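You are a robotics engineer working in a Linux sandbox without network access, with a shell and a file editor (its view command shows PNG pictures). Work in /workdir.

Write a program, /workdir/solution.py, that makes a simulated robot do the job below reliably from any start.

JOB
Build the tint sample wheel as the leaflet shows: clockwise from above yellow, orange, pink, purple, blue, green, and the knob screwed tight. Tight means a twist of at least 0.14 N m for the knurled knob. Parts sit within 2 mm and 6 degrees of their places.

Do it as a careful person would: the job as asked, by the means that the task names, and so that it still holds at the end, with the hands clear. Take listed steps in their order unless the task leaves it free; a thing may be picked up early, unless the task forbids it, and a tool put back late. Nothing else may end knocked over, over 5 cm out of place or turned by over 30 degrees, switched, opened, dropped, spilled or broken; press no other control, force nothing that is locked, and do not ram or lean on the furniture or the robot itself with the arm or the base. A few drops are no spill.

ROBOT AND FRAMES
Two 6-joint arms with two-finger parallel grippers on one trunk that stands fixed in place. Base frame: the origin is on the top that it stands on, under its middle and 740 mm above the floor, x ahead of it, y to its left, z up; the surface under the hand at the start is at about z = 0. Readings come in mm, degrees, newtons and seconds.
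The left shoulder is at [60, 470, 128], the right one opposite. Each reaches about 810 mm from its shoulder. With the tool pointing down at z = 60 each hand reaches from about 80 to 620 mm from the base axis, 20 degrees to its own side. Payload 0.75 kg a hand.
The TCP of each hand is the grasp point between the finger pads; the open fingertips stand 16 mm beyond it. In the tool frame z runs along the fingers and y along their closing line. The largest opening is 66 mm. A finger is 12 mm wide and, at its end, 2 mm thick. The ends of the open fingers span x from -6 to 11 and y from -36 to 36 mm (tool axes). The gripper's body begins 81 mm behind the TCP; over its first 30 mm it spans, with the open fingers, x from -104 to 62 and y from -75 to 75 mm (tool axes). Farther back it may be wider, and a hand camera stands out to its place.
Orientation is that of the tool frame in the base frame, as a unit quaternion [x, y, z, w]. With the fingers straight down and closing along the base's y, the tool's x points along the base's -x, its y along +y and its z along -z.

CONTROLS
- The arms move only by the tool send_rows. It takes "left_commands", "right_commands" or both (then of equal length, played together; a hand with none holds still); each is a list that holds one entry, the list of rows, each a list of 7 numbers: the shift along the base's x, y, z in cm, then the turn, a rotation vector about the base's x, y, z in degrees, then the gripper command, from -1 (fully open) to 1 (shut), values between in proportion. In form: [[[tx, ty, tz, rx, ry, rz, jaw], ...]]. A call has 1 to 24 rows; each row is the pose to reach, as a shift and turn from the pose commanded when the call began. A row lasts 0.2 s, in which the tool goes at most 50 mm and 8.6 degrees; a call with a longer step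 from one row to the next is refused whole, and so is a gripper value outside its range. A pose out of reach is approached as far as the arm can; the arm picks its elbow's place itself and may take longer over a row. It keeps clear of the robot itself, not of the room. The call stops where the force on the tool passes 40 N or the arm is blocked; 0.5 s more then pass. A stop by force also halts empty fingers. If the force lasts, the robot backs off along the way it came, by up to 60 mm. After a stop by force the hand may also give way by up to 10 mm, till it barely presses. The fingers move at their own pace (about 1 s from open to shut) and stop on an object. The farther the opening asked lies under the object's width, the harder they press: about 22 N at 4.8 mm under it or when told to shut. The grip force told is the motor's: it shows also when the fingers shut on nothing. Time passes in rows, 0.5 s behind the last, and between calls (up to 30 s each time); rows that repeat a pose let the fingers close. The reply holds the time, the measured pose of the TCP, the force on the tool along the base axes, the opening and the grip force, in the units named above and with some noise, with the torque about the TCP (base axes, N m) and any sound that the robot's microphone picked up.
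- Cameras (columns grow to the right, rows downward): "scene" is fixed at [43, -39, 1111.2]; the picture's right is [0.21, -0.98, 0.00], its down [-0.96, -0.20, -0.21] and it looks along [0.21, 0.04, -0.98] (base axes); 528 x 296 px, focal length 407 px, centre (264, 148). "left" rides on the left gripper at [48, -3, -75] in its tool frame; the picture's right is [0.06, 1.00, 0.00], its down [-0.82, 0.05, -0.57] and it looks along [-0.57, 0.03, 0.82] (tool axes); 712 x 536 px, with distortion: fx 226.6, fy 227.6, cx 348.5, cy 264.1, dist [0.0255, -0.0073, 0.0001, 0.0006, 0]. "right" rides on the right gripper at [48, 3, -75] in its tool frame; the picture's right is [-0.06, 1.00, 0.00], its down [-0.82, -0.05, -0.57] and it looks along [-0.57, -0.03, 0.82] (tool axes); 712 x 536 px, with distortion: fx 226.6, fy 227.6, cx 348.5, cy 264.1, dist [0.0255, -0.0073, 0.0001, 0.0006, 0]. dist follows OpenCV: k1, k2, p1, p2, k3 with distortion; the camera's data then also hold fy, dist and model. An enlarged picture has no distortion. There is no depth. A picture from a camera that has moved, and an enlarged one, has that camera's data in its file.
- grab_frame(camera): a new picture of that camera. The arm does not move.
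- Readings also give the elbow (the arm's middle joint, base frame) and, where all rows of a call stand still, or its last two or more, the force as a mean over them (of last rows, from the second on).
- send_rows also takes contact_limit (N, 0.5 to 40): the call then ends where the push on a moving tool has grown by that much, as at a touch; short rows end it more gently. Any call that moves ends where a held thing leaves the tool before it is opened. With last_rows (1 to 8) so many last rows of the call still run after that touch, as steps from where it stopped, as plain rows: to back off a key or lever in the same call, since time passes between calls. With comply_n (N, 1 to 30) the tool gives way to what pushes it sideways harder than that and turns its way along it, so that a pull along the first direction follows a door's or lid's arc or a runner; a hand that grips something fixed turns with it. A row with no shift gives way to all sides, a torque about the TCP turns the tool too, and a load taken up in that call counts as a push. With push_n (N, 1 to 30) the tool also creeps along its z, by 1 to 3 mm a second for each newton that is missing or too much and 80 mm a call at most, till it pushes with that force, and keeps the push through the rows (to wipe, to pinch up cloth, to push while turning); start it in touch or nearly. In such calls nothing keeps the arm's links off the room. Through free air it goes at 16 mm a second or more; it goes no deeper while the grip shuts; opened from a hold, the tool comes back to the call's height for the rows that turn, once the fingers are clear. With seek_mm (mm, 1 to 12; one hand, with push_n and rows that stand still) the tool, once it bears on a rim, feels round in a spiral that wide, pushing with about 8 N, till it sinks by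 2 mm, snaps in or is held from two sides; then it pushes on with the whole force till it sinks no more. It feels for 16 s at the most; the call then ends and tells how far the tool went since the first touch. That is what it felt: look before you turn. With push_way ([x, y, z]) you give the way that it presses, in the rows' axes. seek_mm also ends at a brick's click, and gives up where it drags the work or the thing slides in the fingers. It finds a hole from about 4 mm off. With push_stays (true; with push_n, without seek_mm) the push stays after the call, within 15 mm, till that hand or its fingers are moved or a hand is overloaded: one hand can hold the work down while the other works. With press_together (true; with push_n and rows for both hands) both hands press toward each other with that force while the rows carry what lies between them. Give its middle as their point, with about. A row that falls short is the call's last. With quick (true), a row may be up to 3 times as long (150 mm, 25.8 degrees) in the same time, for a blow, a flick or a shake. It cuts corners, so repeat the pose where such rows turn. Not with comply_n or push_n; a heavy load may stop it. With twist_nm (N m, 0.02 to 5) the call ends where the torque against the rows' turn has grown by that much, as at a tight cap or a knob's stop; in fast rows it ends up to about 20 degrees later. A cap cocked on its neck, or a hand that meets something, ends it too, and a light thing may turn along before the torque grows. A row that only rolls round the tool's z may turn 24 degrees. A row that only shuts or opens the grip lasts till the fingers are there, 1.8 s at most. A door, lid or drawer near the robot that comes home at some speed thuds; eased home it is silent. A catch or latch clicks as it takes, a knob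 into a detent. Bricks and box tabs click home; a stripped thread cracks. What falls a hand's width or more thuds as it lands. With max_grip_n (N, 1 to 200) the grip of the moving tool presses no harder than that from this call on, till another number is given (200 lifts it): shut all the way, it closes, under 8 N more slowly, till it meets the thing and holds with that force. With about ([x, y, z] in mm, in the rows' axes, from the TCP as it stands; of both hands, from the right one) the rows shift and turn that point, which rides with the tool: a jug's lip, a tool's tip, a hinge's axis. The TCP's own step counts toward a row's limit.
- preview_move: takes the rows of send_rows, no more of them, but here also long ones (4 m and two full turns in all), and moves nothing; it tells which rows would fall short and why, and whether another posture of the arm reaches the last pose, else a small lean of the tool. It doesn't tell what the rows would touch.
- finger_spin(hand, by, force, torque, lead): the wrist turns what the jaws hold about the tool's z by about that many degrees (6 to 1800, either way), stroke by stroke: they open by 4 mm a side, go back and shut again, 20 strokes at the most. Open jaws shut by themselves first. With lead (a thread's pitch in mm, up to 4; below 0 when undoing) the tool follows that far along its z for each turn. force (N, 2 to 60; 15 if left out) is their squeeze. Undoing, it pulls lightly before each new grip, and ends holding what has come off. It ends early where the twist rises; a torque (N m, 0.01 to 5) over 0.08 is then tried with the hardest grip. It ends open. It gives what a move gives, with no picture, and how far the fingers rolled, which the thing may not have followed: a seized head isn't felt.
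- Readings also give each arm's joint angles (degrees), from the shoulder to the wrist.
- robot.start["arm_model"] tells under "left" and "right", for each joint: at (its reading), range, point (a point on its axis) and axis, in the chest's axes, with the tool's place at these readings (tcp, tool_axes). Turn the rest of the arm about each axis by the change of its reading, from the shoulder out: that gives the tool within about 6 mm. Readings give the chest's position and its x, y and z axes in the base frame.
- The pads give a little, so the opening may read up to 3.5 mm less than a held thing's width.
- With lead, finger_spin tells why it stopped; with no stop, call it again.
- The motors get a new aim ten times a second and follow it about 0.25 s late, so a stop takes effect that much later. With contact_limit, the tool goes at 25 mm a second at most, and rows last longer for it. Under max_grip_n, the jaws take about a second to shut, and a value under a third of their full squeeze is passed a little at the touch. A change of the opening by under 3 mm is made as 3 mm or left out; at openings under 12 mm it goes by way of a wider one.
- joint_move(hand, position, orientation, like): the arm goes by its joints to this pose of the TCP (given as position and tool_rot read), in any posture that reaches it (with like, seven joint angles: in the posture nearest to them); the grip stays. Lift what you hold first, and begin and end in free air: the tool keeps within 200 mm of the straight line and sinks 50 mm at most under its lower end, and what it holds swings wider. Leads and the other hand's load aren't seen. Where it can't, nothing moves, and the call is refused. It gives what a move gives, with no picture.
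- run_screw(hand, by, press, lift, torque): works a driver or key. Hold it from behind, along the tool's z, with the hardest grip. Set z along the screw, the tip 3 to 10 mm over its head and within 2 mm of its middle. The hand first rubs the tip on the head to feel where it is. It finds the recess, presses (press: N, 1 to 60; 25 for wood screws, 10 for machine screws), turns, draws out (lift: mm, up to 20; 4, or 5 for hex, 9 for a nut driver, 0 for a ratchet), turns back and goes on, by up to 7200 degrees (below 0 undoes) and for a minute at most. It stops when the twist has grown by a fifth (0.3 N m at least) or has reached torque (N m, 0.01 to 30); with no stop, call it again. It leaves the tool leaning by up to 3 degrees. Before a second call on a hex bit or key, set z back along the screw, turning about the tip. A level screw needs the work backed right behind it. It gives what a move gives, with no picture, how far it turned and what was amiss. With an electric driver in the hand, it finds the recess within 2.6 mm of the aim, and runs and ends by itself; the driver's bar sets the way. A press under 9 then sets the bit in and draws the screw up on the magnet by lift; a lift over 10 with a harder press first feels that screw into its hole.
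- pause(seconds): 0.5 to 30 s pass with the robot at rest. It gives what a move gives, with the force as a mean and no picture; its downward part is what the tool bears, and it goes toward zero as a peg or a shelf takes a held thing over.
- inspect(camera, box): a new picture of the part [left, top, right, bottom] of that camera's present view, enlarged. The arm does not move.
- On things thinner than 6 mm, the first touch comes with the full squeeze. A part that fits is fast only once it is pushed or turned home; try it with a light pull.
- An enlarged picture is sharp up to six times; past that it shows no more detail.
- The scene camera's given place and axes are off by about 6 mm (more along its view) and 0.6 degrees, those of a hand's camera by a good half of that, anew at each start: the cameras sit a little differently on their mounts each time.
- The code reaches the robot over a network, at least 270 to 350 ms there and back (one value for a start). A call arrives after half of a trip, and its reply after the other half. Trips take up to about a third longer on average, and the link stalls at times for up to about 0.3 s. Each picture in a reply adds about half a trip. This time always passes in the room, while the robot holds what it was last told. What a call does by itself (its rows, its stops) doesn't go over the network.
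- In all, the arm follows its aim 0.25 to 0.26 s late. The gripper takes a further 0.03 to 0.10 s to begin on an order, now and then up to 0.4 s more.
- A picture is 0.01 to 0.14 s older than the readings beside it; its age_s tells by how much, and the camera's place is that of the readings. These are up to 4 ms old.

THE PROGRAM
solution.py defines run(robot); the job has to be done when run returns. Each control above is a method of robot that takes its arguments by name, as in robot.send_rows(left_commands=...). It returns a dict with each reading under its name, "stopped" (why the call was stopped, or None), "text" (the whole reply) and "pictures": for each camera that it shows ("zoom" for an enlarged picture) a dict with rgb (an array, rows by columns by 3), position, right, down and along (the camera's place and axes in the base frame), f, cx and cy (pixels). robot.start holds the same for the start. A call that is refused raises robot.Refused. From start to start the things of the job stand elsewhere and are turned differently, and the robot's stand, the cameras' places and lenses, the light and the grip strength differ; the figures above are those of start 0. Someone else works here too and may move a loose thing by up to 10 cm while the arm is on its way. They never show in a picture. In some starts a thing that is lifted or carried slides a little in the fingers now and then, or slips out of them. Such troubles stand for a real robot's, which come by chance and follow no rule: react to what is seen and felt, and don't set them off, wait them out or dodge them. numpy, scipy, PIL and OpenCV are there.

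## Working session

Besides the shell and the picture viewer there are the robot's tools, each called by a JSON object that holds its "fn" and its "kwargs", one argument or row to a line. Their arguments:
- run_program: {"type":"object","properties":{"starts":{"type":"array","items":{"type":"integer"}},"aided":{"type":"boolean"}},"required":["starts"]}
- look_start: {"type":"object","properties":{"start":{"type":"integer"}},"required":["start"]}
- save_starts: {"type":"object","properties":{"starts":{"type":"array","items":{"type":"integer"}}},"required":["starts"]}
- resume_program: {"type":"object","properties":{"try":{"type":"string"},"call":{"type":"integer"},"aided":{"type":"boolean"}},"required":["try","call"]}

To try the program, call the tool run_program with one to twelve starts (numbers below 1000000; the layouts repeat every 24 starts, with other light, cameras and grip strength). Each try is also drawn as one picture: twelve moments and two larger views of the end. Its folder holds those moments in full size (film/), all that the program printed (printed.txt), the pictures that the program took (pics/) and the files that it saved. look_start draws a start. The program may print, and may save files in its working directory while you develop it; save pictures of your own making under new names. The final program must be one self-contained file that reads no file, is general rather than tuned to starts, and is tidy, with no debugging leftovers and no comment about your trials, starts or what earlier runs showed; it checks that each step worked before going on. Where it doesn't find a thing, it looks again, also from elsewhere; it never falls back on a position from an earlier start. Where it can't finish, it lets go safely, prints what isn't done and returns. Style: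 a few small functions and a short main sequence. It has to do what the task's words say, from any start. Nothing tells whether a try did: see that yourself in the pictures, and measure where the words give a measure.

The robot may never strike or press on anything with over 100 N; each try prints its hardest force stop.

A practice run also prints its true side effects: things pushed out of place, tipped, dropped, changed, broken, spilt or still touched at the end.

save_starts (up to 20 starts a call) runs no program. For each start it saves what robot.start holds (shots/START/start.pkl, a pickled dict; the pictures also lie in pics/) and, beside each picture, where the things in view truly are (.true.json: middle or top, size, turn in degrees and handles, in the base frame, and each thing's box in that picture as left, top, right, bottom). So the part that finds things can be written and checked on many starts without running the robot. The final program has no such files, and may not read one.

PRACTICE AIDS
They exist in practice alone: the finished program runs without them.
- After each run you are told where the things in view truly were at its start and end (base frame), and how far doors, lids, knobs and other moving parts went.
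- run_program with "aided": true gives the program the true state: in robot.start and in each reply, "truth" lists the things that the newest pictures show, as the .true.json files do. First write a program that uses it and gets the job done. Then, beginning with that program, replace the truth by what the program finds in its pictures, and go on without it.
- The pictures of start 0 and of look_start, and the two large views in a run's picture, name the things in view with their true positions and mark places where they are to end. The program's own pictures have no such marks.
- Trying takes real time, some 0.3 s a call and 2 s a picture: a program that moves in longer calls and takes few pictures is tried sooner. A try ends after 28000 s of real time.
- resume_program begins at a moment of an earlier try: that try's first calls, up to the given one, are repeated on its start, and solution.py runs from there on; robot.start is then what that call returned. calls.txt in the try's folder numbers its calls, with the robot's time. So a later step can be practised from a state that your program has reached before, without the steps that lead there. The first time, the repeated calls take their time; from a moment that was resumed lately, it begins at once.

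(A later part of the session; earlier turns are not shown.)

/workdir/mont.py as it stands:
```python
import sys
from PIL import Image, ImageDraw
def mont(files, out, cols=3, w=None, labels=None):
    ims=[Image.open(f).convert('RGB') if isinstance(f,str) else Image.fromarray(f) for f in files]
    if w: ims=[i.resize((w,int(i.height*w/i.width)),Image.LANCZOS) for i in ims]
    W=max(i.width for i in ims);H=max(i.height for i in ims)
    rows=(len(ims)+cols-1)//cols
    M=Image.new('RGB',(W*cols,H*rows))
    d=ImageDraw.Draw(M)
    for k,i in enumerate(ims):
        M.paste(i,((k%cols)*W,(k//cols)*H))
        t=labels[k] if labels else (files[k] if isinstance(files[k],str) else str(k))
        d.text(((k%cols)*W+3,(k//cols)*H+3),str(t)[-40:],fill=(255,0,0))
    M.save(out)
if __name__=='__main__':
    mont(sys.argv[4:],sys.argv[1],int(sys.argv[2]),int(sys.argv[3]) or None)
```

```bash
cd /workdir && cat dev/log.py; ls runs/035_start53 | head -30; ls runs/035_start53 | wc -l; cat runs/035_start53/printed.txt | tail -40
```

```text
import pickle,traceback,time as _time
np.set_printoptions(precision=2,suppress=True,linewidth=200)
LOG=open('log.txt','w')
N=[0];T=[0];D=[];TRUTH={};LAST=[None];TAG=['']
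def log(*a): print(f'[{N[0]}]',*a,file=LOG,flush=True)
class Spy:
    def __init__(s,r): s.r=r
    def __getattr__(s,k):
        f=getattr(s.r,k)
        if k in('start','Refused'): return f
        def g(**kw):
            r=LAST[0]=f(**kw);N[0]+=1
            for t in r.get('truth') or []: TRUTH[t['name']]=t
            if r.get('stopped'): log('STOPPED',k,r['stopped'],r['right_elbow'],r['right_position'],r['left_position'])
            elif k=='preview_move':
                if 'short' in r['text']: log('PREVIEW',r['text'][:200])
            elif k not in('send_rows','inspect','grab_frame'): log(k)
            elif k=='send_rows' and any(w in r['text'] for w in('sound','heard','thud','click','short')): log('TEXT',[l for l in r['text'].splitlines() if not l.startswith(('left_','right_','chest','t:'))])
            return r
        return g
def short(x):
    if isinstance(x,(Part,)): return x.name
    if isinstance(x,Arm): return x.hand
    if isinstance(x,Stand): return 'STAND'
    if isinstance(x,np.ndarray) and x.shape==(4,4): return f'<{x[:3,3]} z{x[:3,2]}>'
    if isinstance(x,(View,)): return 'view'
    if isinstance(x,(float,np.floating)): return f'{x:.2f}'
    if isinstance(x,(list,tuple)): return f'[{len(x)}]'
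    return str(x)[:60]
def wrap(name):
    f=globals()[name]
    def g(*a,**k):
        TAG.append(name);log('>',name,*map(short,a))
        try: r=f(*a,**k)
        except Exception as e: log('!',name,repr(e));raise
        finally: TAG.pop()
        if r is not None and not isinstance(r,View): log('<',name,short(r))
        return r
    globals()[name]=g
for _n in 'prepare calibrate find find_stand pick plan_grasp measure_load set_down insert is_seated back_off fit release screw_down sight_knob quick_stroke feeling_stroke'.split():
    if _n in globals(): wrap(_n)
_locate=locate
def locate(view,part,guesses,reach,*a,**k):
    r=_locate(view,part,guesses,reach,*a,**k)
    if TAG[-1]!='calibrate' or r[1]<0.7:
        g=guesses[len(guesses)//2]
        log('   locate',short(part),f'sup {r[1]:.2f} n {len(r[2][0]) if r[2] else 0}',short(r[0]),'' if r[0] is None or len(guesses)>25 else f'd {gap(g,r[0])}')
        im=view.rgb.copy()
        if r[0] is not None:
            for u in view.pixels(apply(r[0],view.outline(part,r[0])[0])): cv2.circle(im,tuple(int(x) for x in u.round()),1,(255,0,0),-1)
        cv2.imwrite(f'v{N[0]:03d}_{TAG[-1]}.jpg',im[...,::-1],[1,85])
        D.append(dict(n=N[0],tag=TAG[-1],part=short(part),jpg=cv2.imencode('.jpg',view.rgb,[1,97])[1],f=view.focal,c=view.centre,cam=view.pose,tool=getattr(view,'tool',None),width=getattr(view,'width',66),guesses=guesses,reach=reach,out=r[0],
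            stand=(STAND.pose,{p.name:v for p,v in STAND.places.items()}),hiding=[(short(h),h.pose) for h in view.hiding]))
    return r
_look=Arm.look
def look(s,*a):
    v=_look(s,*a);v.tool=s.tool;v.width=s.width;return v
Arm.look=look
_adj=adjust
def adjust(arm,s,f,foot):
    o=_adj(arm,s,f,foot)
    log('   adjust',len(s),len(f),arm.errors if f else '',o,'size',norm(arm.errors/USUAL_ERRORS).round(1))
    return o
_lower=Arm.lower;_follow=Arm.follow;TIP=[None]
def lower(s,goal,tip,*a,**k):
    TIP[0]=(tip,apply(goal,tip),goal)
    try: r=_lower(s,goal,tip,*a,**k)
    finally: TIP[0]=None
    log('   lower ->',short(r),'tilt',gap(goal,s.tool)[3:],'joints',s.joints.round(0));return r
def follow(s,path,*a,**k):
    r=_follow(s,path,*a,**k)
    if TIP[0]: log('      ',apply(s.tool,TIP[0][0])-TIP[0][1],'F',np.array(LAST[0][s.hand+'_force']))
    return r
Arm.lower=lower;Arm.follow=follow
_open=Arm.open_to
def open_to(s,w):
    _open(s,w);log('   open_to',short(float(w)),'->',s.width)
Arm.open_to=open_to
_roll=Arm.roll;TW=[]
def roll(s,to,**k):
    r=_roll(s,to,**k);TW.append(round(float(r),2))
    if abs(to)==STROKE or TAG[-1]!='feeling_stroke': log('   roll',to,'tcp',s.tool[:3,3],'tilt',s.tool[:2,2],TW);TW.clear()
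    return r
Arm.roll=roll
_centre=Arm.centre
def centre(s,tip,p):
    _centre(s,tip,p);log('   centre',apply(s.tool,tip)-p)
Arm.centre=centre
_co=carry_out
def carry_out(step,part,arm,other):
    import copy
    def dump(a):
        d={k:v for k,v in vars(a).items() if k not in('robot','overviews','held','lens')};d['held']=a.held and a.held.name;return d
    pickle.dump(dict(arms={a.hand:dump(a) for a in(arm,other)},poses={p.name:p.pose for p in PARTS},stand=(STAND.pose,STAND.home,{p.name:v for p,v in STAND.places.items()})),open(f'state_{N[0]:03d}_{part.name.split()[0]}.pkl','wb'))
    return _co(step,part,arm,other)
_run=run
def run(robot):
    try: _run(Spy(robot))
    except Exception: log(traceback.format_exc());print(traceback.format_exc()[-400:])
    pickle.dump(D,open('d.pkl','wb'))
    print('calls',N[0],'cpu',round(_time.process_time()))
calls.txt
d.pkl
film
film.png
log.txt
pics
printed.txt
solution.py
state_051_spacer.pkl
state_1009_nylon.pkl
state_1053_knurled.pkl
state_1108_knurled.pkl
state_350_lens.pkl
state_388_yellow.pkl
state_427_orange.pkl
state_461_pink.pkl
state_571_purple.pkl
state_779_blue.pkl
state_881_green.pkl
state_928_yellow.pkl
state_931_orange.pkl
state_934_pink.pkl
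state_938_purple.pkl
state_943_blue.pkl
state_947_green.pkl
state_950_keeper.pkl
v063_find.jpg
v069_pick.jpg
v079_measure_load.jpg
v1008_is_seated.jpg
185
injected drop spacer sleeve [204. -16.  86.]
spacer sleeve: injected
spacer sleeve: it was not found
spacer sleeve: it was not found
spacer sleeve: it was not found
injected drop pink lens [324. -93. 139.]
pink lens: injected
pink lens: it was not found
injected drop purple lens [ 251. -405.  138.]
purple lens: injected
purple lens: it was not found
injected drop blue lens [ 344. -140.  137.]
blue lens: injected
blue lens: it was not found
injected drop keeper disc [ 415. -198.  138.]
keeper disc: injected
calls 1280 cpu 304
```

```bash
cd /workdir && sed -n '/\[881\]/,/\[1110\]/p' runs/035_start53/log.txt | grep -v '^\[[0-9]*\]        ' | cut -c1-220 | head -150
```

```text
[881]    locate blue lens sup 0.59 n 86 <[347.68  12.31  34.84] z[ 0. -0.  1.]> d [-0.43  0.43 -1.16 -0.55  0.32  0.  ]
[881] < is_seated True
[881] < fit True
[881] > fit right green lens
[881] > is_seated right green lens
[881] < is_seated False
[881] > find right green lens
[894]    locate green lens sup 0.92 n 133 <[ 211.55 -302.96   -0.16] z[0. 0. 1.]> 
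[894] > pick right green lens view
[894] > plan_grasp right green lens view 60.50
[895] < plan_grasp <[ 212.65 -303.85   24.91] z[-0.27  0.21 -0.94]>
[896]    open_to 60.50 -> 60.5
[901]    locate green lens sup 0.98 n 131 <[ 211.61 -302.78   -0.41] z[0. 0. 1.]> d [ 0.06  0.18 -0.25  0.06  0.11 -0.  ]
[907]    lower -> -0.93 tilt [-0.26  0.48  0.55] joints [  31.   -4.  141.   25.   54. -123.]
[908]    open_to 0.00 -> 41.5
[909] > insert right green lens
[914] > measure_load right green lens
[915]    locate green lens sup 0.94 n 120 <[408.32  -3.02  68.57] z[ 0.   -0.01  1.  ]> d [-0.26 -0.41  2.45  0.21  0.12  0.  ]
[916]    locate STAND sup 0.69 n 288 <[366.74 -48.47  -1.89] z[-0.   -0.02  1.  ]> d [ 0.25  0.59 -0.89  0.76 -0.19 -0.02]
[921]    lower -> -0.04 tilt [ 0.35 -0.24  0.02] joints [ 49.  38.  68.  16.  58. -38.]
[921] < insert <[409.5   -4.44  60.14] z[ 0.03  0.36 -0.93]>
[921] > release right green lens
[922]    open_to 52.50 -> 52.7
[923] > is_seated right green lens
[927]    locate STAND sup 0.63 n 685 <[366.72 -49.87  -1.87] z[-0. -0.  1.]> d [-0.02 -1.39  0.02 -1.3   0.21 -0.07]
[928]    locate green lens sup 0.98 n 143 <[410.79  -3.67  34.67] z[-0. -0.  1.]> d [ 0.09 -0.25  0.07 -0.04 -0.01 -0.  ]
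[928] < is_seated True
[928] < fit True
[928] > fit right yellow lens
[928] > is_seated right yellow lens
[930]    locate STAND sup 0.63 n 682 <[366.52 -49.84  -1.71] z[ 0. -0.  1.]> d [-0.2   0.03  0.16  0.06  0.15  0.04]
[931]    locate yellow lens sup 0.97 n 145 <[428.59 -64.95  34.81] z[-0.  0.  1.]> d [-0.26 -0.22  0.26 -0.39 -0.25  0.  ]
[931] < is_seated True
[931] < fit False
[931] > fit right orange lens
[931] > is_seated right orange lens
[933]    locate STAND sup 0.63 n 689 <[366.56 -49.58  -1.57] z[ 0. -0.  1.]> d [0.04 0.25 0.14 0.1  0.06 0.02]
[934]    locate orange lens sup 0.92 n 131 <[ 384.83 -111.07   35.12] z[ 0. -0.  1.]> d [-0.16 -0.03  0.57 -0.21 -0.05  0.  ]
[934] < is_seated True
[934] < fit False
[934] > fit right pink lens
[934] > is_seated right pink lens
[937]    locate STAND sup 0.65 n 713 <[366.86 -49.77  -1.24] z[-0. -0.  1.]> d [ 0.29 -0.18  0.33 -0.1  -0.24 -0.07]
[938]    locate pink lens sup 0.89 n 108 <[322.52 -95.82  36.32] z[0. 0. 1.]> d [-0.28  0.49  1.31 -0.34  0.26  0.  ]
[938] < is_seated True
[938] < fit False
[938] > fit right purple lens
[938] > is_seated right purple lens
[942]    locate STAND sup 0.67 n 736 <[366.26 -49.8   -1.69] z[0. 0. 1.]> d [-0.6  -0.03 -0.45 -0.17  0.33  0.04]
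[943]    locate purple lens sup 0.95 n 141 <[304.55 -35.42  35.35] z[0. 0. 1.]> d [ 0.39 -0.49  0.37  0.01 -0.12  0.  ]
[943] < is_seated True
[943] < fit False
[943] > fit right blue lens
[943] > is_seated right blue lens
[946]    locate STAND sup 0.63 n 682 <[366.67 -49.74  -1.5 ] z[ 0. -0.  1.]> d [ 0.42  0.06  0.19  0.2  -0.22 -0.01]
[947]    locate blue lens sup 0.58 n 87 <[347.85  11.88  34.56] z[0.01 0.01 1.  ]> d [-0.57  0.36 -0.5  -0.62  0.27  0.  ]
[947] < is_seated True
[947] < fit False
[947] > fit right green lens
[947] > is_seated right green lens
[949]    locate STAND sup 0.62 n 671 <[366.56 -49.69  -1.38] z[ 0. -0.  1.]> d [-0.12  0.04  0.12  0.13  0.16  0.06]
[950]    locate green lens sup 0.97 n 143 <[410.82  -3.72  34.97] z[-0.  0.  1.]> d [ 0.2  -0.39 -0.12 -0.28 -0.26 -0.  ]
[950] < is_seated True
[950] < fit False
[950] > fit right keeper disc
[950] > is_seated right keeper disc
[950] < is_seated False
[950] > find right keeper disc
[953]    locate keeper disc sup 0.70 n 186 <[ 434.44 -261.47   11.61] z[ 0.01 -0.    1.  ]> 
[953] > pick right keeper disc view
[953] > plan_grasp right keeper disc view 44
[954] < plan_grasp <[ 434.87 -259.     33.11] z[ 0.  0. -1.]>
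[955]    open_to 44.00 -> 43.7
[958]    locate keeper disc sup 0.91 n 169 <[ 434.66 -261.36   11.76] z[0. 0. 1.]> d [ 0.22  0.11  0.15 -0.16 -0.02  0.  ]
[964]    lower -> 0.63 tilt [-0.36  0.45 -0.25] joints [ 29.  23.  97.   1.  62. -47.]
[965]    open_to 0.00 -> 24.5
[966] > insert right keeper disc
[968]    DROP keeper disc at [ 415.   -198.17  138.18]
[969] TEXT ["right joints allow a turn about the tool's z of: [200.0, -140.0]", 'heard: thud']
[970] ! insert Trouble('injected')
[970] ! fit Trouble('injected')
[970] > back_off left
[970] > back_off right
[971]    open_to 16.00 -> 16.1
[971] > find_stand right
[974]    locate STAND sup 0.73 n 707 <[367.09 -49.82  -1.46] z[-0.  0.  1.]> d [ 0.53 -0.12 -0.08 -0.51 -0.36 -0.13]
[974] > fit right keeper disc
[974] > is_seated right keeper disc
[974] < is_seated False
[974] > find right keeper disc
[977]    locate keeper disc sup 0.62 n 165 <[ 415.27 -192.38    8.99] z[0.01 0.21 0.98]> 
[977] > pick right keeper disc view
[977] > plan_grasp right keeper disc view 44
[978] < plan_grasp <[ 415.06 -188.89   32.04] z[ 0.09  0.12 -0.99]>
[979]    open_to 44.00 -> 44.0
[982]    locate keeper disc sup 0.66 n 161 <[ 415.57 -192.48    8.89] z[0.01 0.2  0.98]> d [ 0.29 -0.1  -0.1   0.4  -0.06  0.01]
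[988]    lower -> -0.25 tilt [ 0.44  0.54 -0.97] joints [ 37.  22.  99.   6.  52. -34.]
[989]    open_to 0.00 -> 24.5
[990] > insert right keeper disc
[992] > measure_load right keeper disc
[993]    locate keeper disc sup 0.75 n 124 <[369.43 -50.22 118.41] z[-0.01  0.    1.  ]> d [ 0.16 -0.23  2.7   0.28 -0.35  0.  ]
[994]    locate STAND sup 0.73 n 249 <[366.77 -49.5   -1.77] z[-0.01 -0.    1.  ]> d [-0.33  0.32 -0.31  0.36 -0.11  0.04]
[1002]    lower -> -0.59 tilt [-0.76 -0.61  0.53] joints [53. 21. 86.  4. 54. -4.]
[1002] < insert <[365.28 -51.    74.37] z[ 0.17  0.3  -0.94]>
[1003] > release right keeper disc
[1004]    open_to 36.00 -> 35.6
[1005] > is_seated right keeper disc
[1008]    locate STAND sup 0.55 n 580 <[365.95 -49.64  -0.59] z[0.01 0.   1.  ]> d [-0.82 -0.15  1.19 -0.26  0.66 -0.28]
[1009]    locate keeper disc sup 0.75 n 177 <[366.57 -48.97  53.1 ] z[-0. -0.  1.]> d [ 0.27  0.55 -0.31  0.23 -0.62 -0.  ]
[1009] < is_seated True
[1009] < fit True
[1009] > fit right nylon washer
[1009] > is_seated right nylon washer
[1009] < is_seated False
[1009] > find right nylon washer
[1022]    locate nylon washer sup 0.81 n 65 <[ 433.76 -354.21   18.61] z[-0.   -0.01  1.  ]> 
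[1022] > pick right nylon washer view
[1022] > plan_grasp right nylon washer view 39.90
[1023] < plan_grasp <[ 434.19 -351.74   35.41] z[ 0.  0. -1.]>
[1024]    open_to 39.90 -> 39.7
[1028]    locate nylon washer sup 0.93 n 66 <[ 434.2  -354.56   18.38] z[-0.   -0.01  1.  ]> d [ 0.44 -0.36 -0.22  0.08 -0.02 -0.  ]
[1033]    lower -> -1.72 tilt [-0.25  0.36  0.09] joints [ 18.  16. 107.   1.  58. -59.]
[1034]    open_to 0.00 -> 20.8
[1035] > insert right nylon washer
[1037] > measure_load right nylon washer
[1038]    locate nylon washer sup 0.91 n 58 <[368.12 -53.01 121.98] z[0.03 0.06 1.  ]> d [ 0.2  -0.08  3.6  -2.23  1.95 -0.07]
[1039]    locate STAND sup 0.59 n 343 <[366.35 -50.07  -1.38] z[0.01 0.01 1.  ]> d [ 0.4  -0.43 -0.79 -0.2   0.11  0.07]
[1046]    lower -> 0.43 tilt [-0.08 -0.23 -0.06] joints [54. 34. 64.  2. 81. -4.]
[1046] < insert <[366.5  -48.26  83.04] z[ 0.02  0.03 -1.  ]>
[1047] > release right nylon washer
[1048]    open_to 31.90 -> 31.6
[1049] > is_seated right nylon washer
[1052]    locate STAND sup 0.51 n 567 <[366.04 -50.05  -1.34] z[0.01 0.01 1.  ]> d [-0.3   0.02  0.04 -0.   -0.06  0.22]
[1053]    locate nylon washer sup 0.99 n 72 <[366.03 -49.6   69.45] z[-0.   -0.01  1.  ]> d [-0.51  0.04  0.8   0.93 -0.54 -0.  ]
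[1053] < is_seated True
[1053] < fit True
[1053] > fit right knurled knob
[1053] > is_seated right knurled knob
[1053] < is_seated False
[1053] > find right knurled knob
[1056]    locate knurled knob sup 0.00 n 0 None 
[1059]    locate knurled knob sup 0.00 n 0 None 
[1070]    locate knurled knob sup 0.00 n 0 None 
[1073]    locate knurled knob sup 0.00 n 0 None 
[1078]    locate knurled knob sup 0.96 n 88 <[ 406.43 -398.88   11.76] z[ 0.01 -0.    1.  ]> 
[1078] > pick right knurled knob view
[1078] > plan_grasp right knurled knob view 45.50
[1079] < plan_grasp <[ 406.97 -398.78   33.9 ] z[ 0.17  0.03 -0.98]>
[1080]    open_to 45.50 -> 45.6
[1084]    locate knurled knob sup 0.98 n 88 <[ 406.46 -399.31   11.71] z[ 0.01 -0.    1.  ]> d [ 0.03 -0.44 -0.04 -0.09  0.17  0.  ]
```

View /workdir/runs/035_start53/film.png

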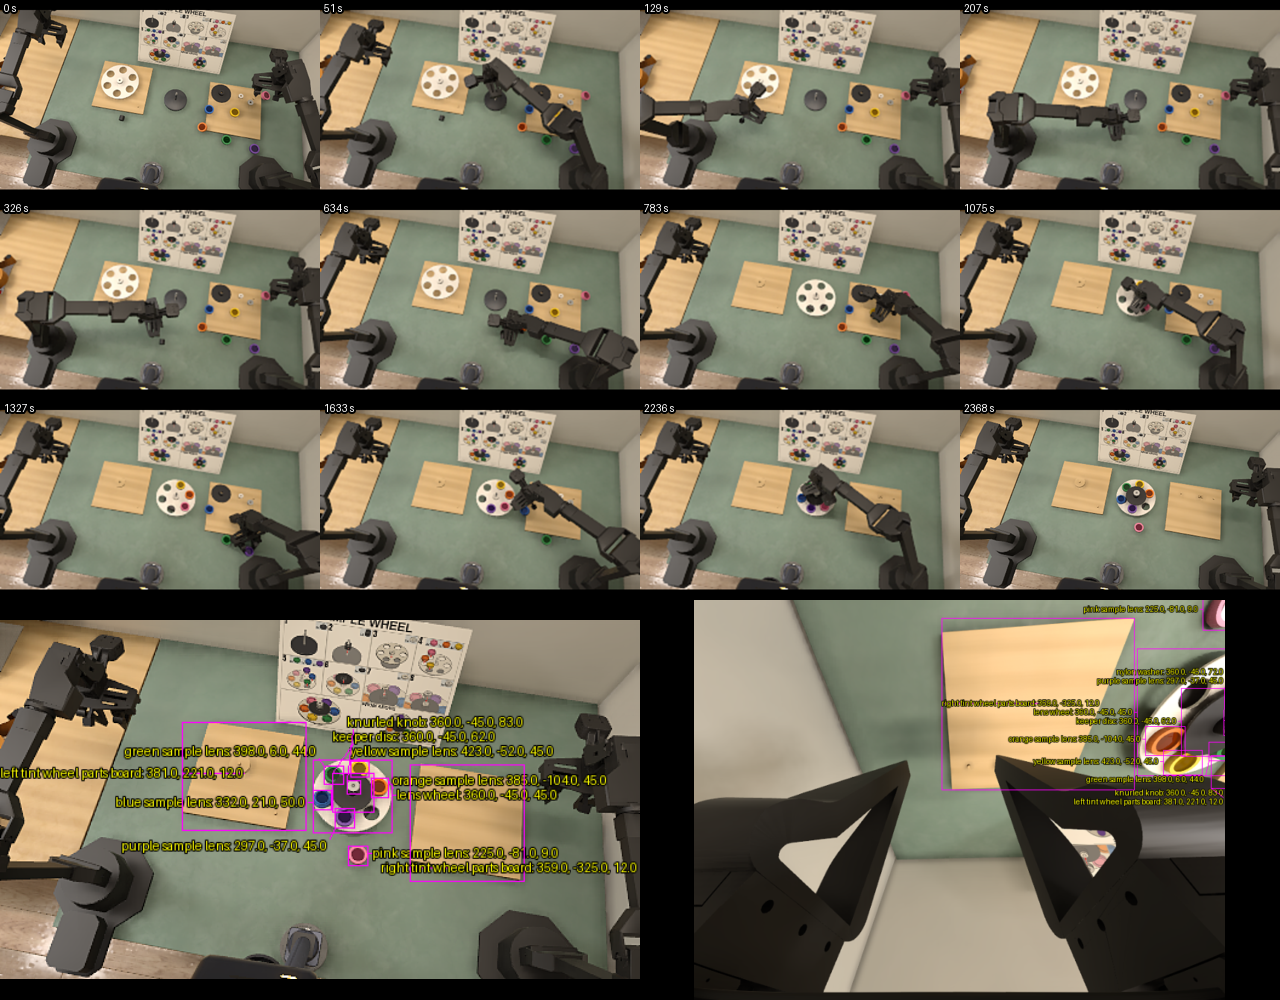

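```bash
cd /workdir && sed -n '/\[1084\]/,$p' runs/035_start53/log.txt | grep -v '^\[[0-9]*\]        ' | cut -c1-260 | head -120; ls runs/035_start53/*.jpg | tail -40 | xargs -n1 basename | tr '\n' ' '
```

```text
[1084]    locate knurled knob sup 0.98 n 88 <[ 406.46 -399.31   11.71] z[ 0.01 -0.    1.  ]> d [ 0.03 -0.44 -0.04 -0.09  0.17  0.  ]
[1089]    lower -> 0.59 tilt [-0.2  -0.09  0.03] joints [ 12.   5. 124.   1.  42.   6.]
[1090]    open_to 0.00 -> 26.7
[1091] > insert right knurled knob
[1093] > measure_load right knurled knob
[1094]    locate knurled knob sup 0.99 n 80 <[370.14 -51.14 113.51] z[0.01 0.01 1.  ]> d [ 0.53 -0.93  2.49 -0.36  0.13  0.  ]
[1095]    locate STAND sup 0.59 n 395 <[366.47 -50.33  -1.73] z[0.   0.01 1.  ]> d [ 0.43 -0.28 -0.39 -0.36 -0.35 -0.03]
[1102]    lower -> 0.02 tilt [-0.08 -0.2   0.13] joints [54. 28. 74.  2. 69. -2.]
[1102] < insert <[366.31 -47.98 103.16] z[ 0.1   0.14 -0.98]>
[1102] > release right knurled knob
[1103]    open_to 37.50 -> 37.8
[1104] > is_seated right knurled knob
[1107]    locate STAND sup 0.57 n 638 <[366.47 -49.74  -0.63] z[0. 0. 1.]> d [-0.01  0.59  1.1   0.54  0.16 -0.42]
[1108]    locate knurled knob sup 0.89 n 81 <[366.18 -49.44  82.86] z[-0.  0.  1.]> d [-0.61  0.08  1.1   0.03 -0.39  0.  ]
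[1108] < is_seated True
[1108] < fit True
[1108] > screw_down right knurled knob
[1110]    open_to 52.00 -> 51.8
[1111] joint_move
[1111] > sight_knob right 16
[1112]    locate knurled knob sup 0.86 n 73 <[366.42 -49.67  82.78] z[-0.  0.  1.]> d [-0.04  0.07  4.28 -0.24 -0.24 -0.  ]
[1112] < sight_knob 8.18
[1119]    lower -> 0.02 tilt [-0.23 -0.62  0.1 ] joints [54. 35. 62.  1. 84.  3.]
[1120]    open_to 52.00 -> 51.8
[1121]    roll -160 tcp [365.36 -50.9   99.17] tilt [ 0.   -0.01] [-0.08]
[1121] > sight_knob right 7
[1122]    locate knurled knob sup 0.94 n 82 <[366.71 -48.83  82.11] z[0.01 0.01 1.  ]> d [ 0.29  0.84  3.61 -0.3   0.55 -0.  ]
[1122] < sight_knob 7.51
[1122] > quick_stroke right
[1126]    centre [-0.57 -0.04 -0.01]
[1127]    open_to 0.00 -> 26.4
[1129]    roll 160 tcp [365.86 -48.47  98.62] tilt [ 0.01 -0.01] [0.12]
[1130]    open_to 52.00 -> 52.4
[1132]    roll -160 tcp [366.35 -48.97  98.03] tilt [ 0.02 -0.01] [-0.06]
[1132] > sight_knob right 7
[1133]    locate knurled knob sup 0.93 n 78 <[366.46 -48.75  81.13] z[0.02 0.01 1.  ]> d [-0.25  0.08  2.63 -0.48  0.88 -0.  ]
[1133] < sight_knob 6.53
[1133] > quick_stroke right
[1137]    centre [-0.56 -0.28 -0.51]
[1138]    open_to 0.00 -> 26.4
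[1140]    roll 160 tcp [365.96 -48.06  99.43] tilt [ 0.02 -0.01] [0.08]
[1141]    open_to 52.00 -> 52.4
[1143]    roll -160 tcp [366.86 -47.75  99.16] tilt [ 0.02 -0.01] [-0.08]
[1143] > sight_knob right 7
[1144]    locate knurled knob sup 0.92 n 78 <[366.93 -48.59  80.1 ] z[ 0.01 -0.    1.  ]> d [ 0.47  0.15  1.6   0.05  0.41 -0.  ]
[1144] < sight_knob 5.50
[1144] > quick_stroke right
[1157]    centre [-0.2   0.37 -0.65]
[1158]    open_to 0.00 -> 26.7
[1160]    roll 160 tcp [366.35 -47.68  96.91] tilt [ 0.01 -0.01] [0.09]
[1161]    open_to 52.00 -> 52.4
[1163]    roll -160 tcp [367.85 -46.77  97.85] tilt [ 0.02 -0.  ] [-0.08]
[1163] > sight_knob right 7
[1164]    locate knurled knob sup 0.93 n 77 <[367.08 -48.72  78.82] z[0.01 0.   1.  ]> d [ 0.15 -0.12  0.32 -0.23  0.62 -0.  ]
[1164] < sight_knob 4.22
[1164] > quick_stroke right
[1170]    centre [-0.53  0.22  1.09]
[1171]    open_to 0.00 -> 26.7
[1173]    roll 160 tcp [366.35 -47.49  97.  ] tilt [ 0.01 -0.  ] [0.11]
[1174]    open_to 52.00 -> 51.5
[1176]    roll -160 tcp [367.06 -48.88  97.43] tilt [ 0.01 -0.01] [-0.08]
[1176] > sight_knob right 7
[1177]    locate knurled knob sup 0.92 n 80 <[367.13 -48.76  77.59] z[0.01 0.01 1.  ]> d [ 0.06 -0.04 -0.91 -0.53  0.51  0.  ]
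[1177] < sight_knob 2.99
[1177] > quick_stroke right
[1190]    centre [ 0.06 -0.82  0.75]
[1191]    open_to 0.00 -> 26.7
[1193]    roll 160 tcp [366.25 -48.48  96.31] tilt [ 0.01 -0.01] [0.06]
[1194]    open_to 52.00 -> 51.8
[1196]    roll -160 tcp [367.55 -47.18  95.84] tilt [ 0.02 -0.  ] [-0.08]
[1196] > sight_knob right 7
[1197]    locate knurled knob sup 0.89 n 76 <[367.29 -48.65  76.92] z[0.   0.01 1.  ]> d [ 0.16  0.11 -1.58 -0.36  0.02  0.  ]
[1197] < sight_knob 2.32
[1197] > quick_stroke right
[1205]    centre [-0.12 -0.38 -0.38]
[1206]    open_to 0.00 -> 27.0
[1208]    roll 160 tcp [366.35 -47.96  94.25] tilt [ 0.02 -0.01] [0.13]
[1209]    open_to 52.00 -> 51.8
[1211]    roll -160 tcp [367.35 -47.96  94.27] tilt [ 0.02 -0.01] [-0.08]
[1211] > sight_knob right 7
[1212]    locate knurled knob sup 0.99 n 84 <[367.43 -48.44  75.53] z[ 0. -0.  1.]> d [ 0.13  0.21 -2.97  0.09  0.27 -0.  ]
[1212] < sight_knob 0.93
[1212] > feeling_stroke right
[1220]    centre [ 0.04 -0.43  0.05]
[1221]    open_to 0.00 -> 26.7
[1272] < feeling_stroke 0.29
[1273]    open_to 52.00 -> 51.5
[1275]    roll -160 tcp [366.35 -48.37  92.64] tilt [ 0.02 -0.02] [0.09, 0.1, 0.09, 0.08, 0.08, 0.07, 0.1, 0.1, 0.1, 0.13, 0.13, 0.11, 0.15, 0.15, 0.13, 0.12, 0.12, 0.14, 0.15, 0.11, 0.13, 0.15, 0.1, 0.15, 0.15, 0.12, 0.09, 0.11, 0.12, 0.12, 0.13, 0.14, 0.11, 
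[1275] > sight_knob right 7
[1276]    locate knurled knob sup 0.95 n 81 <[367.35 -48.35  74.83] z[-0.    0.01  1.  ]> d [-0.07  0.09 -3.67 -0.33 -0.12  0.  ]
[1276] < sight_knob 0.23
v788_pick.jpg v803_find_stand.jpg v806_find.jpg v818_find.jpg v821_find.jpg v825_find.jpg v838_find.jpg v841_find_stand.jpg v845_find.jpg v848_find.jpg v853_pick.jpg v867_measure_load.jpg v868_insert.jpg v880_is_seated.jpg v881_is_seated.jpg v894_find.jpg v901_pick.jpg v915_measure_load.jpg v916_insert.jpg v927_is_seated.jpg v928_is_seated.jpg v930_is_seated.jpg v931_is_seated.jpg v933_is_seated.jpg v934_is_seated.jpg v937_is_seated.jpg v938_is_seated.jpg v942_is_seated.jpg v943_is_seated.jpg v946_is_seated.jpg v947_is_seated.jpg v949_is_seated.jpg v950_is_seated.jpg v953_find.jpg v958_pick.jpg v974_find_stand.jpg v977_find.jpg v982_pick.jpg v993_measure_load.jpg v994_insert.jpg 
```

```bash
cd /workdir && sed -n '/\[779\]/,/\[881\]/p' runs/035_start53/log.txt | grep -v '^\[[0-9]*\]        ' | cut -c1-200 | head -120
```

```text
[779]    locate purple lens sup 0.92 n 98 <[304.13 -35.85  36.02] z[0. 0. 1.]> d [ 0.16 -0.33  0.05 -0.71  0.14  0.  ]
[779] < is_seated True
[779] < fit True
[779] > fit right blue lens
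[779] > is_seated right blue lens
[779] < is_seated False
[779] > find right blue lens
[783]    locate blue lens sup 0.96 n 138 <[ 338.93 -211.1    12.12] z[0. 0. 1.]> 
[783] > pick right blue lens view
[783] > plan_grasp right blue lens view 60.50
[784] < plan_grasp <[ 339.21 -210.63   36.57] z[ 0.09  0.15 -0.98]>
[785]    open_to 60.50 -> 60.8
[788]    locate blue lens sup 0.99 n 139 <[ 339.21 -211.12   12.03] z[0. 0. 1.]> d [ 0.28 -0.02 -0.09 -0.04 -0.06  0.  ]
[793]    lower -> -0.33 tilt [-0.01  0.3   0.05] joints [ 41.  10. 117.   6.  45. -19.]
[794]    open_to 0.00 -> 41.9
[795] > insert right blue lens
[797]    DROP blue lens at [ 343.74 -140.45  136.58]
[799] ! insert Trouble('injected')
[799] ! fit Trouble('injected')
[799] > back_off left
[799] > back_off right
[800]    open_to 16.00 -> 16.1
[800] > find_stand right
[803]    locate STAND sup 0.73 n 664 <[366.62 -48.34  -1.25] z[-0.   -0.01  1.  ]> d [ 0.13  0.22 -0.56 -0.01 -0.19  0.07]
[803] > fit right blue lens
[803] > is_seated right blue lens
[803] < is_seated False
[803] > find right blue lens
[806]    locate blue lens sup 0.00 n 0 None 
[818]    locate blue lens sup 0.53 n 82 <[ 331.33 -198.33    3.91] z[0.   0.4  0.92]> 
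[821]    locate blue lens sup 0.57 n 88 <[ 331.6  -198.45    3.47] z[0.   0.4  0.92]> 
[825]    locate blue lens sup 0.52 n 80 <[ 331.33 -198.55    3.86] z[0.01 0.4  0.92]> 
[838]    locate blue lens sup 0.45 n 70 <[ 331.43 -198.64    4.43] z[0.   0.38 0.92]> 
[838] ! find Trouble('it was not found')
[838] ! fit Trouble('it was not found')
[838] > back_off left
[838] > back_off right
[838] > find_stand right
[841]    locate STAND sup 0.73 n 646 <[366.41 -48.39  -1.27] z[-0.   -0.01  1.  ]> d [-0.21 -0.05 -0.02 -0.02  0.07  0.  ]
[841] > fit right blue lens
[841] > is_seated right blue lens
[841] < is_seated False
[841] > find right blue lens
[845]    locate blue lens sup 0.00 n 0 None 
[848]    locate blue lens sup 0.62 n 96 <[ 331.52 -198.48    3.09] z[0.01 0.4  0.92]> 
[848] > pick right blue lens view
[848] > plan_grasp right blue lens view 60.50
[849] < plan_grasp <[ 331.69 -189.74   26.63] z[-0.   -0.06 -1.  ]>
[850]    open_to 60.50 -> 60.5
[853]    locate blue lens sup 0.67 n 98 <[ 331.86 -198.39    2.52] z[0.   0.4  0.91]> d [ 0.34  0.08 -0.57 -0.27 -0.23  0.1 ]
[861]    lower -> -0.66 tilt [-0.03  0.33 -0.55] joints [ 47.  18. 106.  -1.  60. -37.]
[862]    open_to 0.00 -> 41.5
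[863] > insert right blue lens
[866] > measure_load right blue lens
[867]    locate blue lens sup 0.66 n 83 <[345.56  12.47  68.42] z[ 0.   -0.01  1.  ]> d [-0.21 -1.11  2.71 -0.29  0.1   0.  ]
[868]    locate STAND sup 0.65 n 220 <[366.39 -48.5   -0.94] z[ 0.   -0.01  1.  ]> d [-0.02 -0.11  0.33  0.08  0.19  0.1 ]
[874]    lower -> -1.33 tilt [-0.19  0.23 -0.4 ] joints [61. 31. 79. -5. 51. 25.]
[874] < insert <[344.53  10.22  60.2 ] z[ 0.24  0.26 -0.93]>
[874] > release right blue lens
[875]    open_to 52.50 -> 52.4
[876] > is_seated right blue lens
[880]    locate STAND sup 0.67 n 671 <[366.49 -49.06  -1.01] z[-0.   -0.01  1.  ]> d [ 0.1  -0.56 -0.06 -0.11 -0.2  -1.41]
[881]    locate blue lens sup 0.59 n 86 <[347.68  12.31  34.84] z[ 0. -0.  1.]> d [-0.43  0.43 -1.16 -0.55  0.32  0.  ]
```

```bash
cd /workdir && R=runs/035_start53; python3 mont.py /tmp/m.png 3 520 $R/v783_find.jpg $R/v848_find.jpg $R/v867_measure_load.jpg $R/v881_is_seated.jpg $R/v946_is_seated.jpg $R/v947_is_seated.jpg $R/v1008_is_seated.jpg $R/v1107_is_seated.jpg $R/v1276_sight_knob.jpg; tail -12 $R/log.txt | cut -c1-700; tail -20 $R/calls.txt | cut -c1-200; ls $R/film
```

```text
[1211] > sight_knob right 7
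[1212]    locate knurled knob sup 0.99 n 84 <[367.43 -48.44  75.53] z[ 0. -0.  1.]> d [ 0.13  0.21 -2.97  0.09  0.27 -0.  ]
[1212] < sight_knob 0.93
[1212] > feeling_stroke right
[1220]    centre [ 0.04 -0.43  0.05]
[1221]    open_to 0.00 -> 26.7
[1272] < feeling_stroke 0.29
[1273]    open_to 52.00 -> 51.5
[1275]    roll -160 tcp [366.35 -48.37  92.64] tilt [ 0.02 -0.02] [0.09, 0.1, 0.09, 0.08, 0.08, 0.07, 0.1, 0.1, 0.1, 0.13, 0.13, 0.11, 0.15, 0.15, 0.13, 0.12, 0.12, 0.14, 0.15, 0.11, 0.13, 0.15, 0.1, 0.15, 0.15, 0.12, 0.09, 0.11, 0.12, 0.12, 0.13, 0.14, 0.11, 0.12, 0.13, 0.13, 0.17, 0.1, 0.16, 0.12, 0.08, 0.14, 0.13, 0.15, 0.16, 0.13, 0.17, 0.14, 0.12, 0.13, 0.11, 0.12, 0.17, 0.21, 0.21, 0.26, 0.33, 0.37, 0.45, -0.06]
[1275] > sight_knob right 7
[1276]    locate knurled knob sup 0.95 n 81 <[367.35 -48.35  74.83] z[-0.    0.01  1.  ]> d [-0.07  0.09 -3.67 -0.33 -0.12  0.  ]
[1276] < sight_knob 0.23
1261 2332.1 s send_rows
1262 2333.2 s send_rows
1263 2334.2 s send_rows
1264 2335.3 s send_rows
1265 2336.4 s send_rows
1266 2337.4 s send_rows
1267 2338.5 s send_rows
1268 2339.5 s send_rows
1269 2340.6 s send_rows
1270 2341.7 s send_rows
1271 2342.7 s send_rows
1272 2343.8 s send_rows
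1273 2345.5 s send_rows
1274 2348.2 s send_rows
1275 2351.1 s send_rows
1276 2351.4 s inspect
1277 2353.5 s send_rows
1278 2358.5 s send_rows
1279 2363.3 s send_rows
1280 2367.8 s send_rows
00_0s.png
01_51s.png
02_129s.png
03_207s.png
04_326s.png
05_634s.png
06_783s.png
07_1075s.png
08_1327s.png
09_1633s.png
10_2236s.png
11_2368s.png
```

View /tmp/m.png

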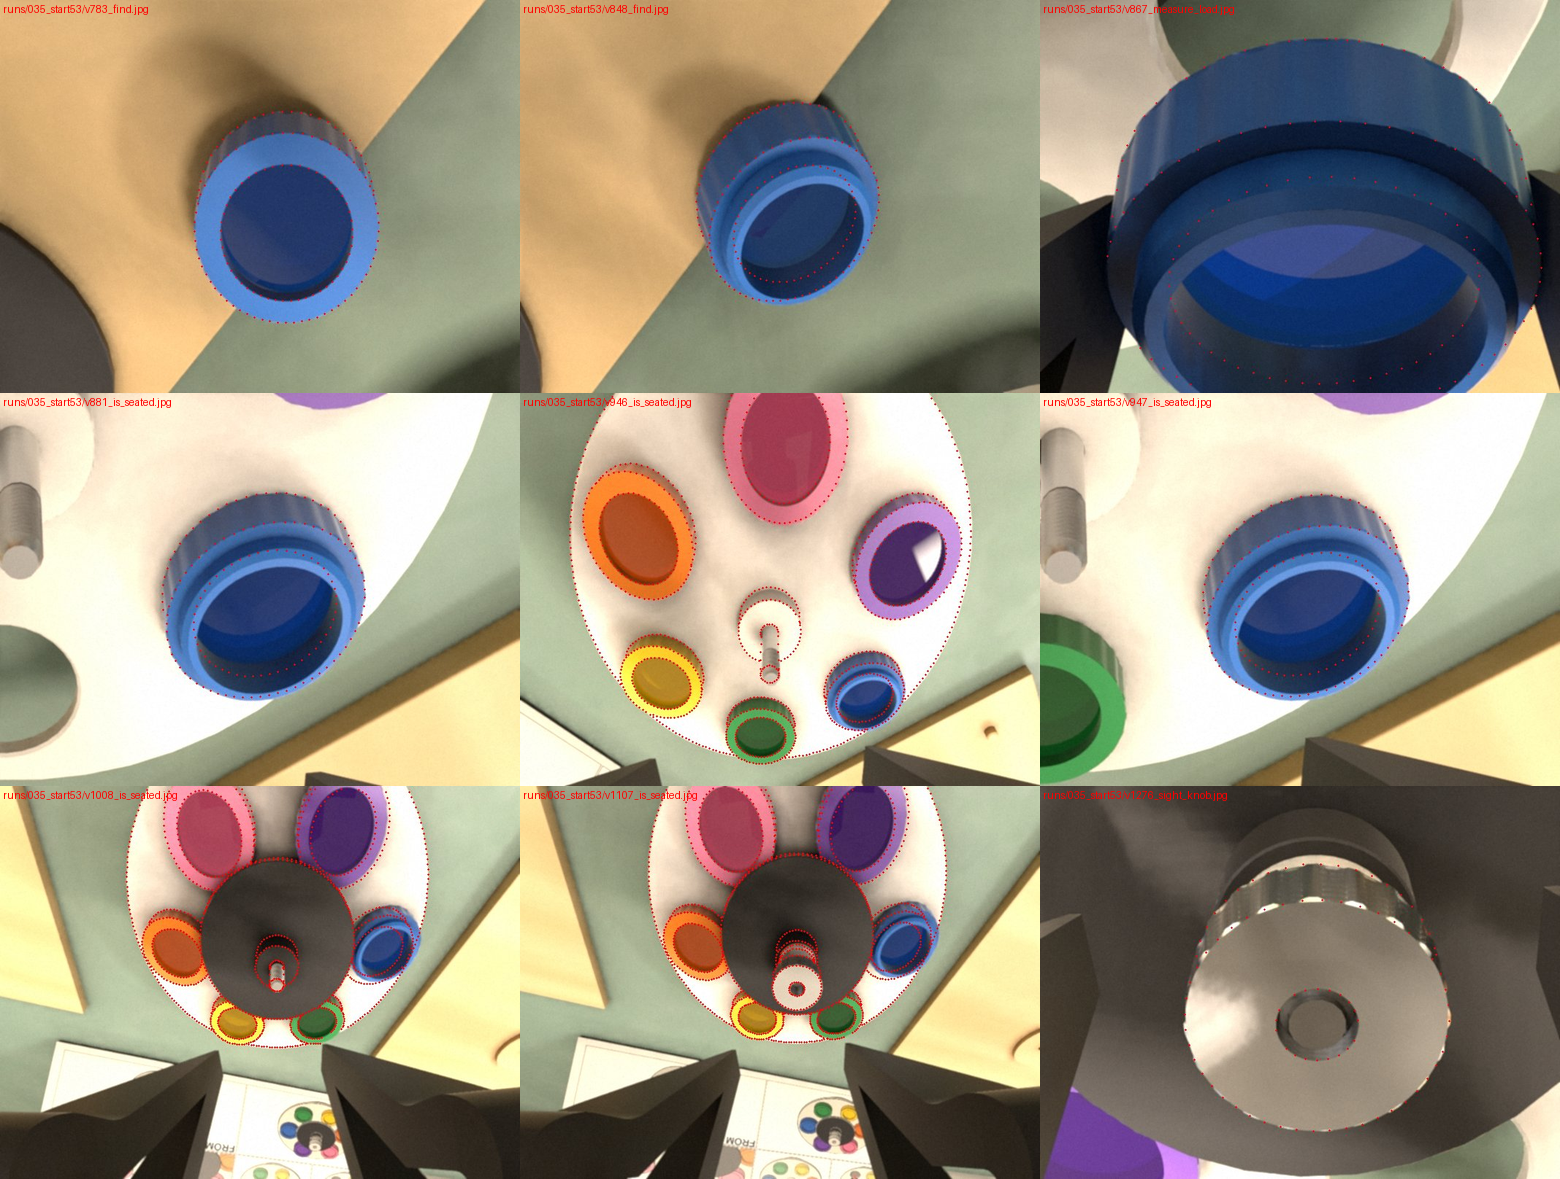

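```bash
cd /workdir && R=runs/035_start53; python3 mont.py /tmp/m.png 4 390 $R/v11*_sight_knob.jpg $R/v12*_sight_knob.jpg $R/film/10_2236s.png $R/film/11_2368s.png; sed -n '1105,1135p' $R/calls.txt | tr '\n' ';'; grep -n "TEXT\|STOPPED" $R/log.txt | tail -20 | cut -c1-200
```

```text
1105 2091.0 s preview_move;1106 2094.6 s send_rows;1107 2094.9 s inspect;1108 2096.6 s inspect;1109 2100.1 s send_rows;1110 2101.6 s send_rows;1111 2102.6 s joint_move;1112 2103.0 s inspect;1113 2104.8 s send_rows;1114 2106.3 s send_rows;1115 2107.8 s send_rows;1116 2109.3 s send_rows;1117 2110.7 s send_rows;1118 2112.2 s send_rows;1119 2113.7 s send_rows;1120 2115.0 s send_rows;1121 2117.8 s send_rows;1122 2118.3 s inspect;1123 2120.2 s send_rows;1124 2121.7 s send_rows;1125 2123.2 s send_rows;1126 2124.7 s send_rows;1127 2126.4 s send_rows;1128 2129.0 s send_rows;1129 2131.7 s send_rows;1130 2133.4 s send_rows;1131 2136.1 s send_rows;1132 2138.8 s send_rows;1133 2139.2 s inspect;1134 2140.9 s send_rows;1135 2142.4 s send_rows;417:[594] TEXT ["right joints allow a turn about the tool's z of: [170.0, -170.0]", 'heard: thud']
710:[969] TEXT ["right joints allow a turn about the tool's z of: [200.0, -140.0]", 'heard: thud']
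```

View /tmp/m.png

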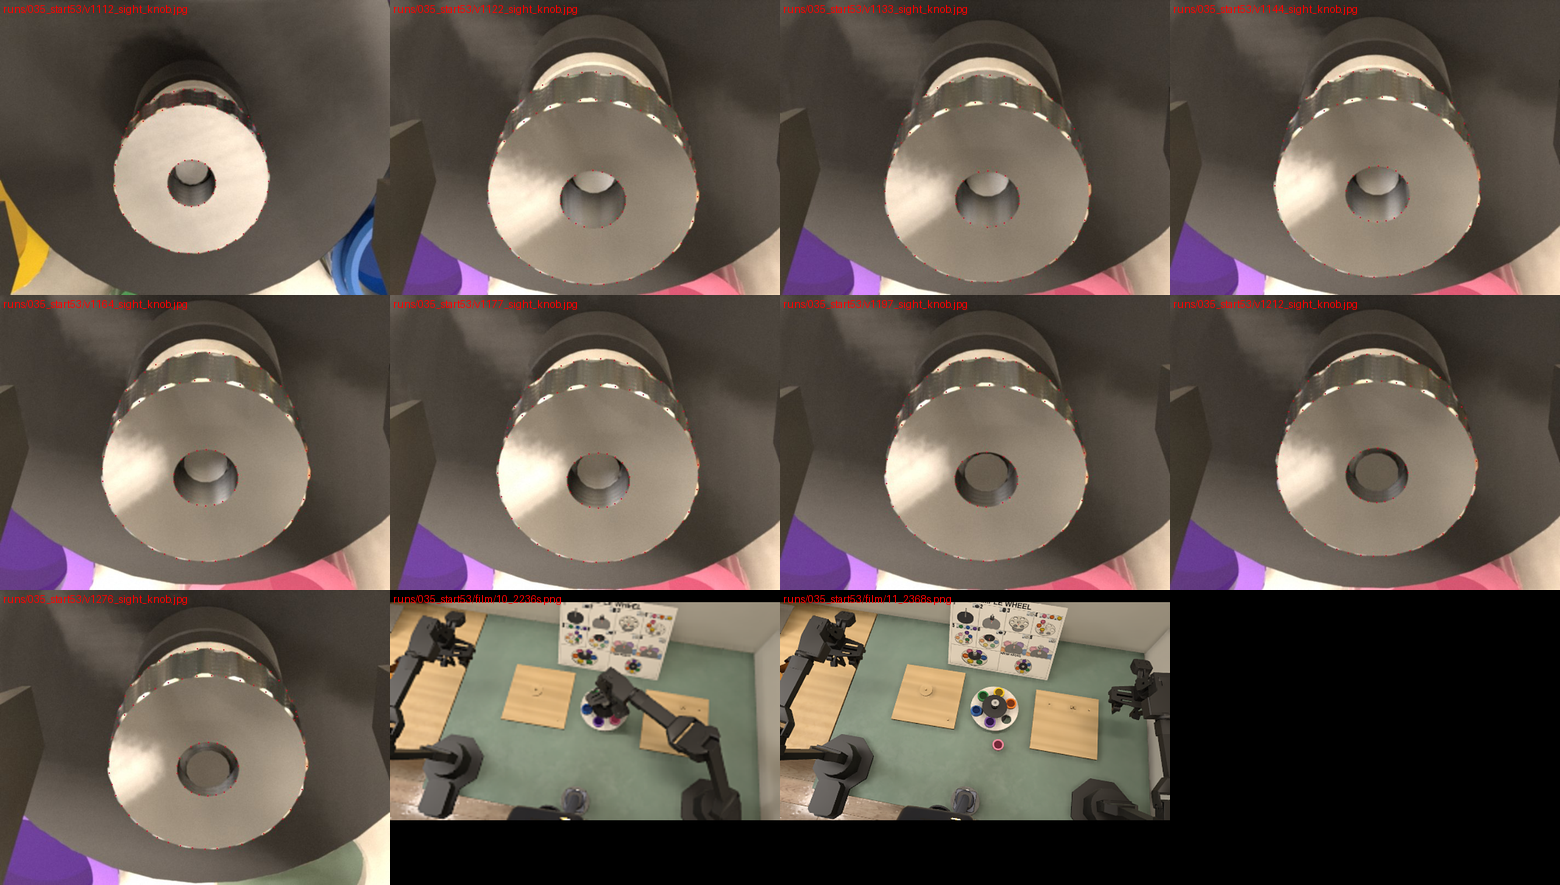

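```bash
cd /workdir && cat dev/resume.py; cat dev/peek.py; cat build.py; ls runs | tail -30 | tr '\n' ' '; grep -c . runs/035_start53/log.txt; sed -n '1210,1225p' runs/035_start53/calls.txt
```

```text
def restore(robot,start,state):
    s0=pickle.load(open(f'/workdir/shots/{start}/start.pkl','rb'))
    st=pickle.load(open(state,'rb'))
    class R: pass
    r=R();r.start=s0
    arms=[]
    for h in('left','right'):
        a=Arm(r,h);vars(a).update(st['arms'][h]);a.robot=robot;a.held=None;arms.append(a)
    by={p.name:p for p in PARTS}
    for n,p in st['poses'].items(): by[n].pose=p
    STAND.pose,STAND.home=st['stand'][:2];STAND.places={by[n]:v for n,v in st['stand'][2].items()}
    return arms
def truth():
    log('  TRUTH',[(n.split()[-1],np.round(t['centre'],1).tolist(),t.get('yaw')) for n,t in TRUTH.items() if any(w in n for w in('foot','lens wheel','knob','stand'))])
def run(robot):
    try: _k(Spy(robot))
    except Exception: log(traceback.format_exc());print(traceback.format_exc()[-600:])
def run(robot):
    r=robot.grab_frame(camera='right')
    print([(t['name'],t['centre'],t['tilt'],t['yaw']) for t in r['truth'] if 'lens' in t['name']])
import sys,glob
src=''.join(open(f).read().rstrip('\n')+'\n\n\n' for f in sorted(glob.glob('/workdir/src/*.py'))).rstrip('\n')+'\n'
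for f in sys.argv[1:]: src+='\n\n'+open(f).read()
open('/workdir/solution.py','w').write(src)
compile(src,'solution.py','exec')
print(len(src.splitlines()),'lines')
027_start29 027_start3 027_start30 027_start32 027_start35 027_start7 028_start24 028_start25 028_start26 028_start28 029_start0 029_start2 030_start0 030_start2 031_start0 031_start2 032_start0 032_start2 033_start0 033_start2 034_start27 034_start31 034_start33 034_start34 034_start48 034_start49 035_start24 035_start51 035_start53 035_start54 916
1210 2275.4 s send_rows
1211 2278.1 s send_rows
1212 2278.5 s inspect
1213 2279.8 s send_rows
1214 2280.9 s send_rows
1215 2281.9 s send_rows
1216 2283.0 s send_rows
1217 2284.1 s send_rows
1218 2285.2 s send_rows
1219 2286.2 s send_rows
1220 2287.3 s send_rows
1221 2288.9 s send_rows
1222 2290.1 s send_rows
1223 2291.2 s send_rows
1224 2292.4 s send_rows
1225 2293.4 s send_rows
```

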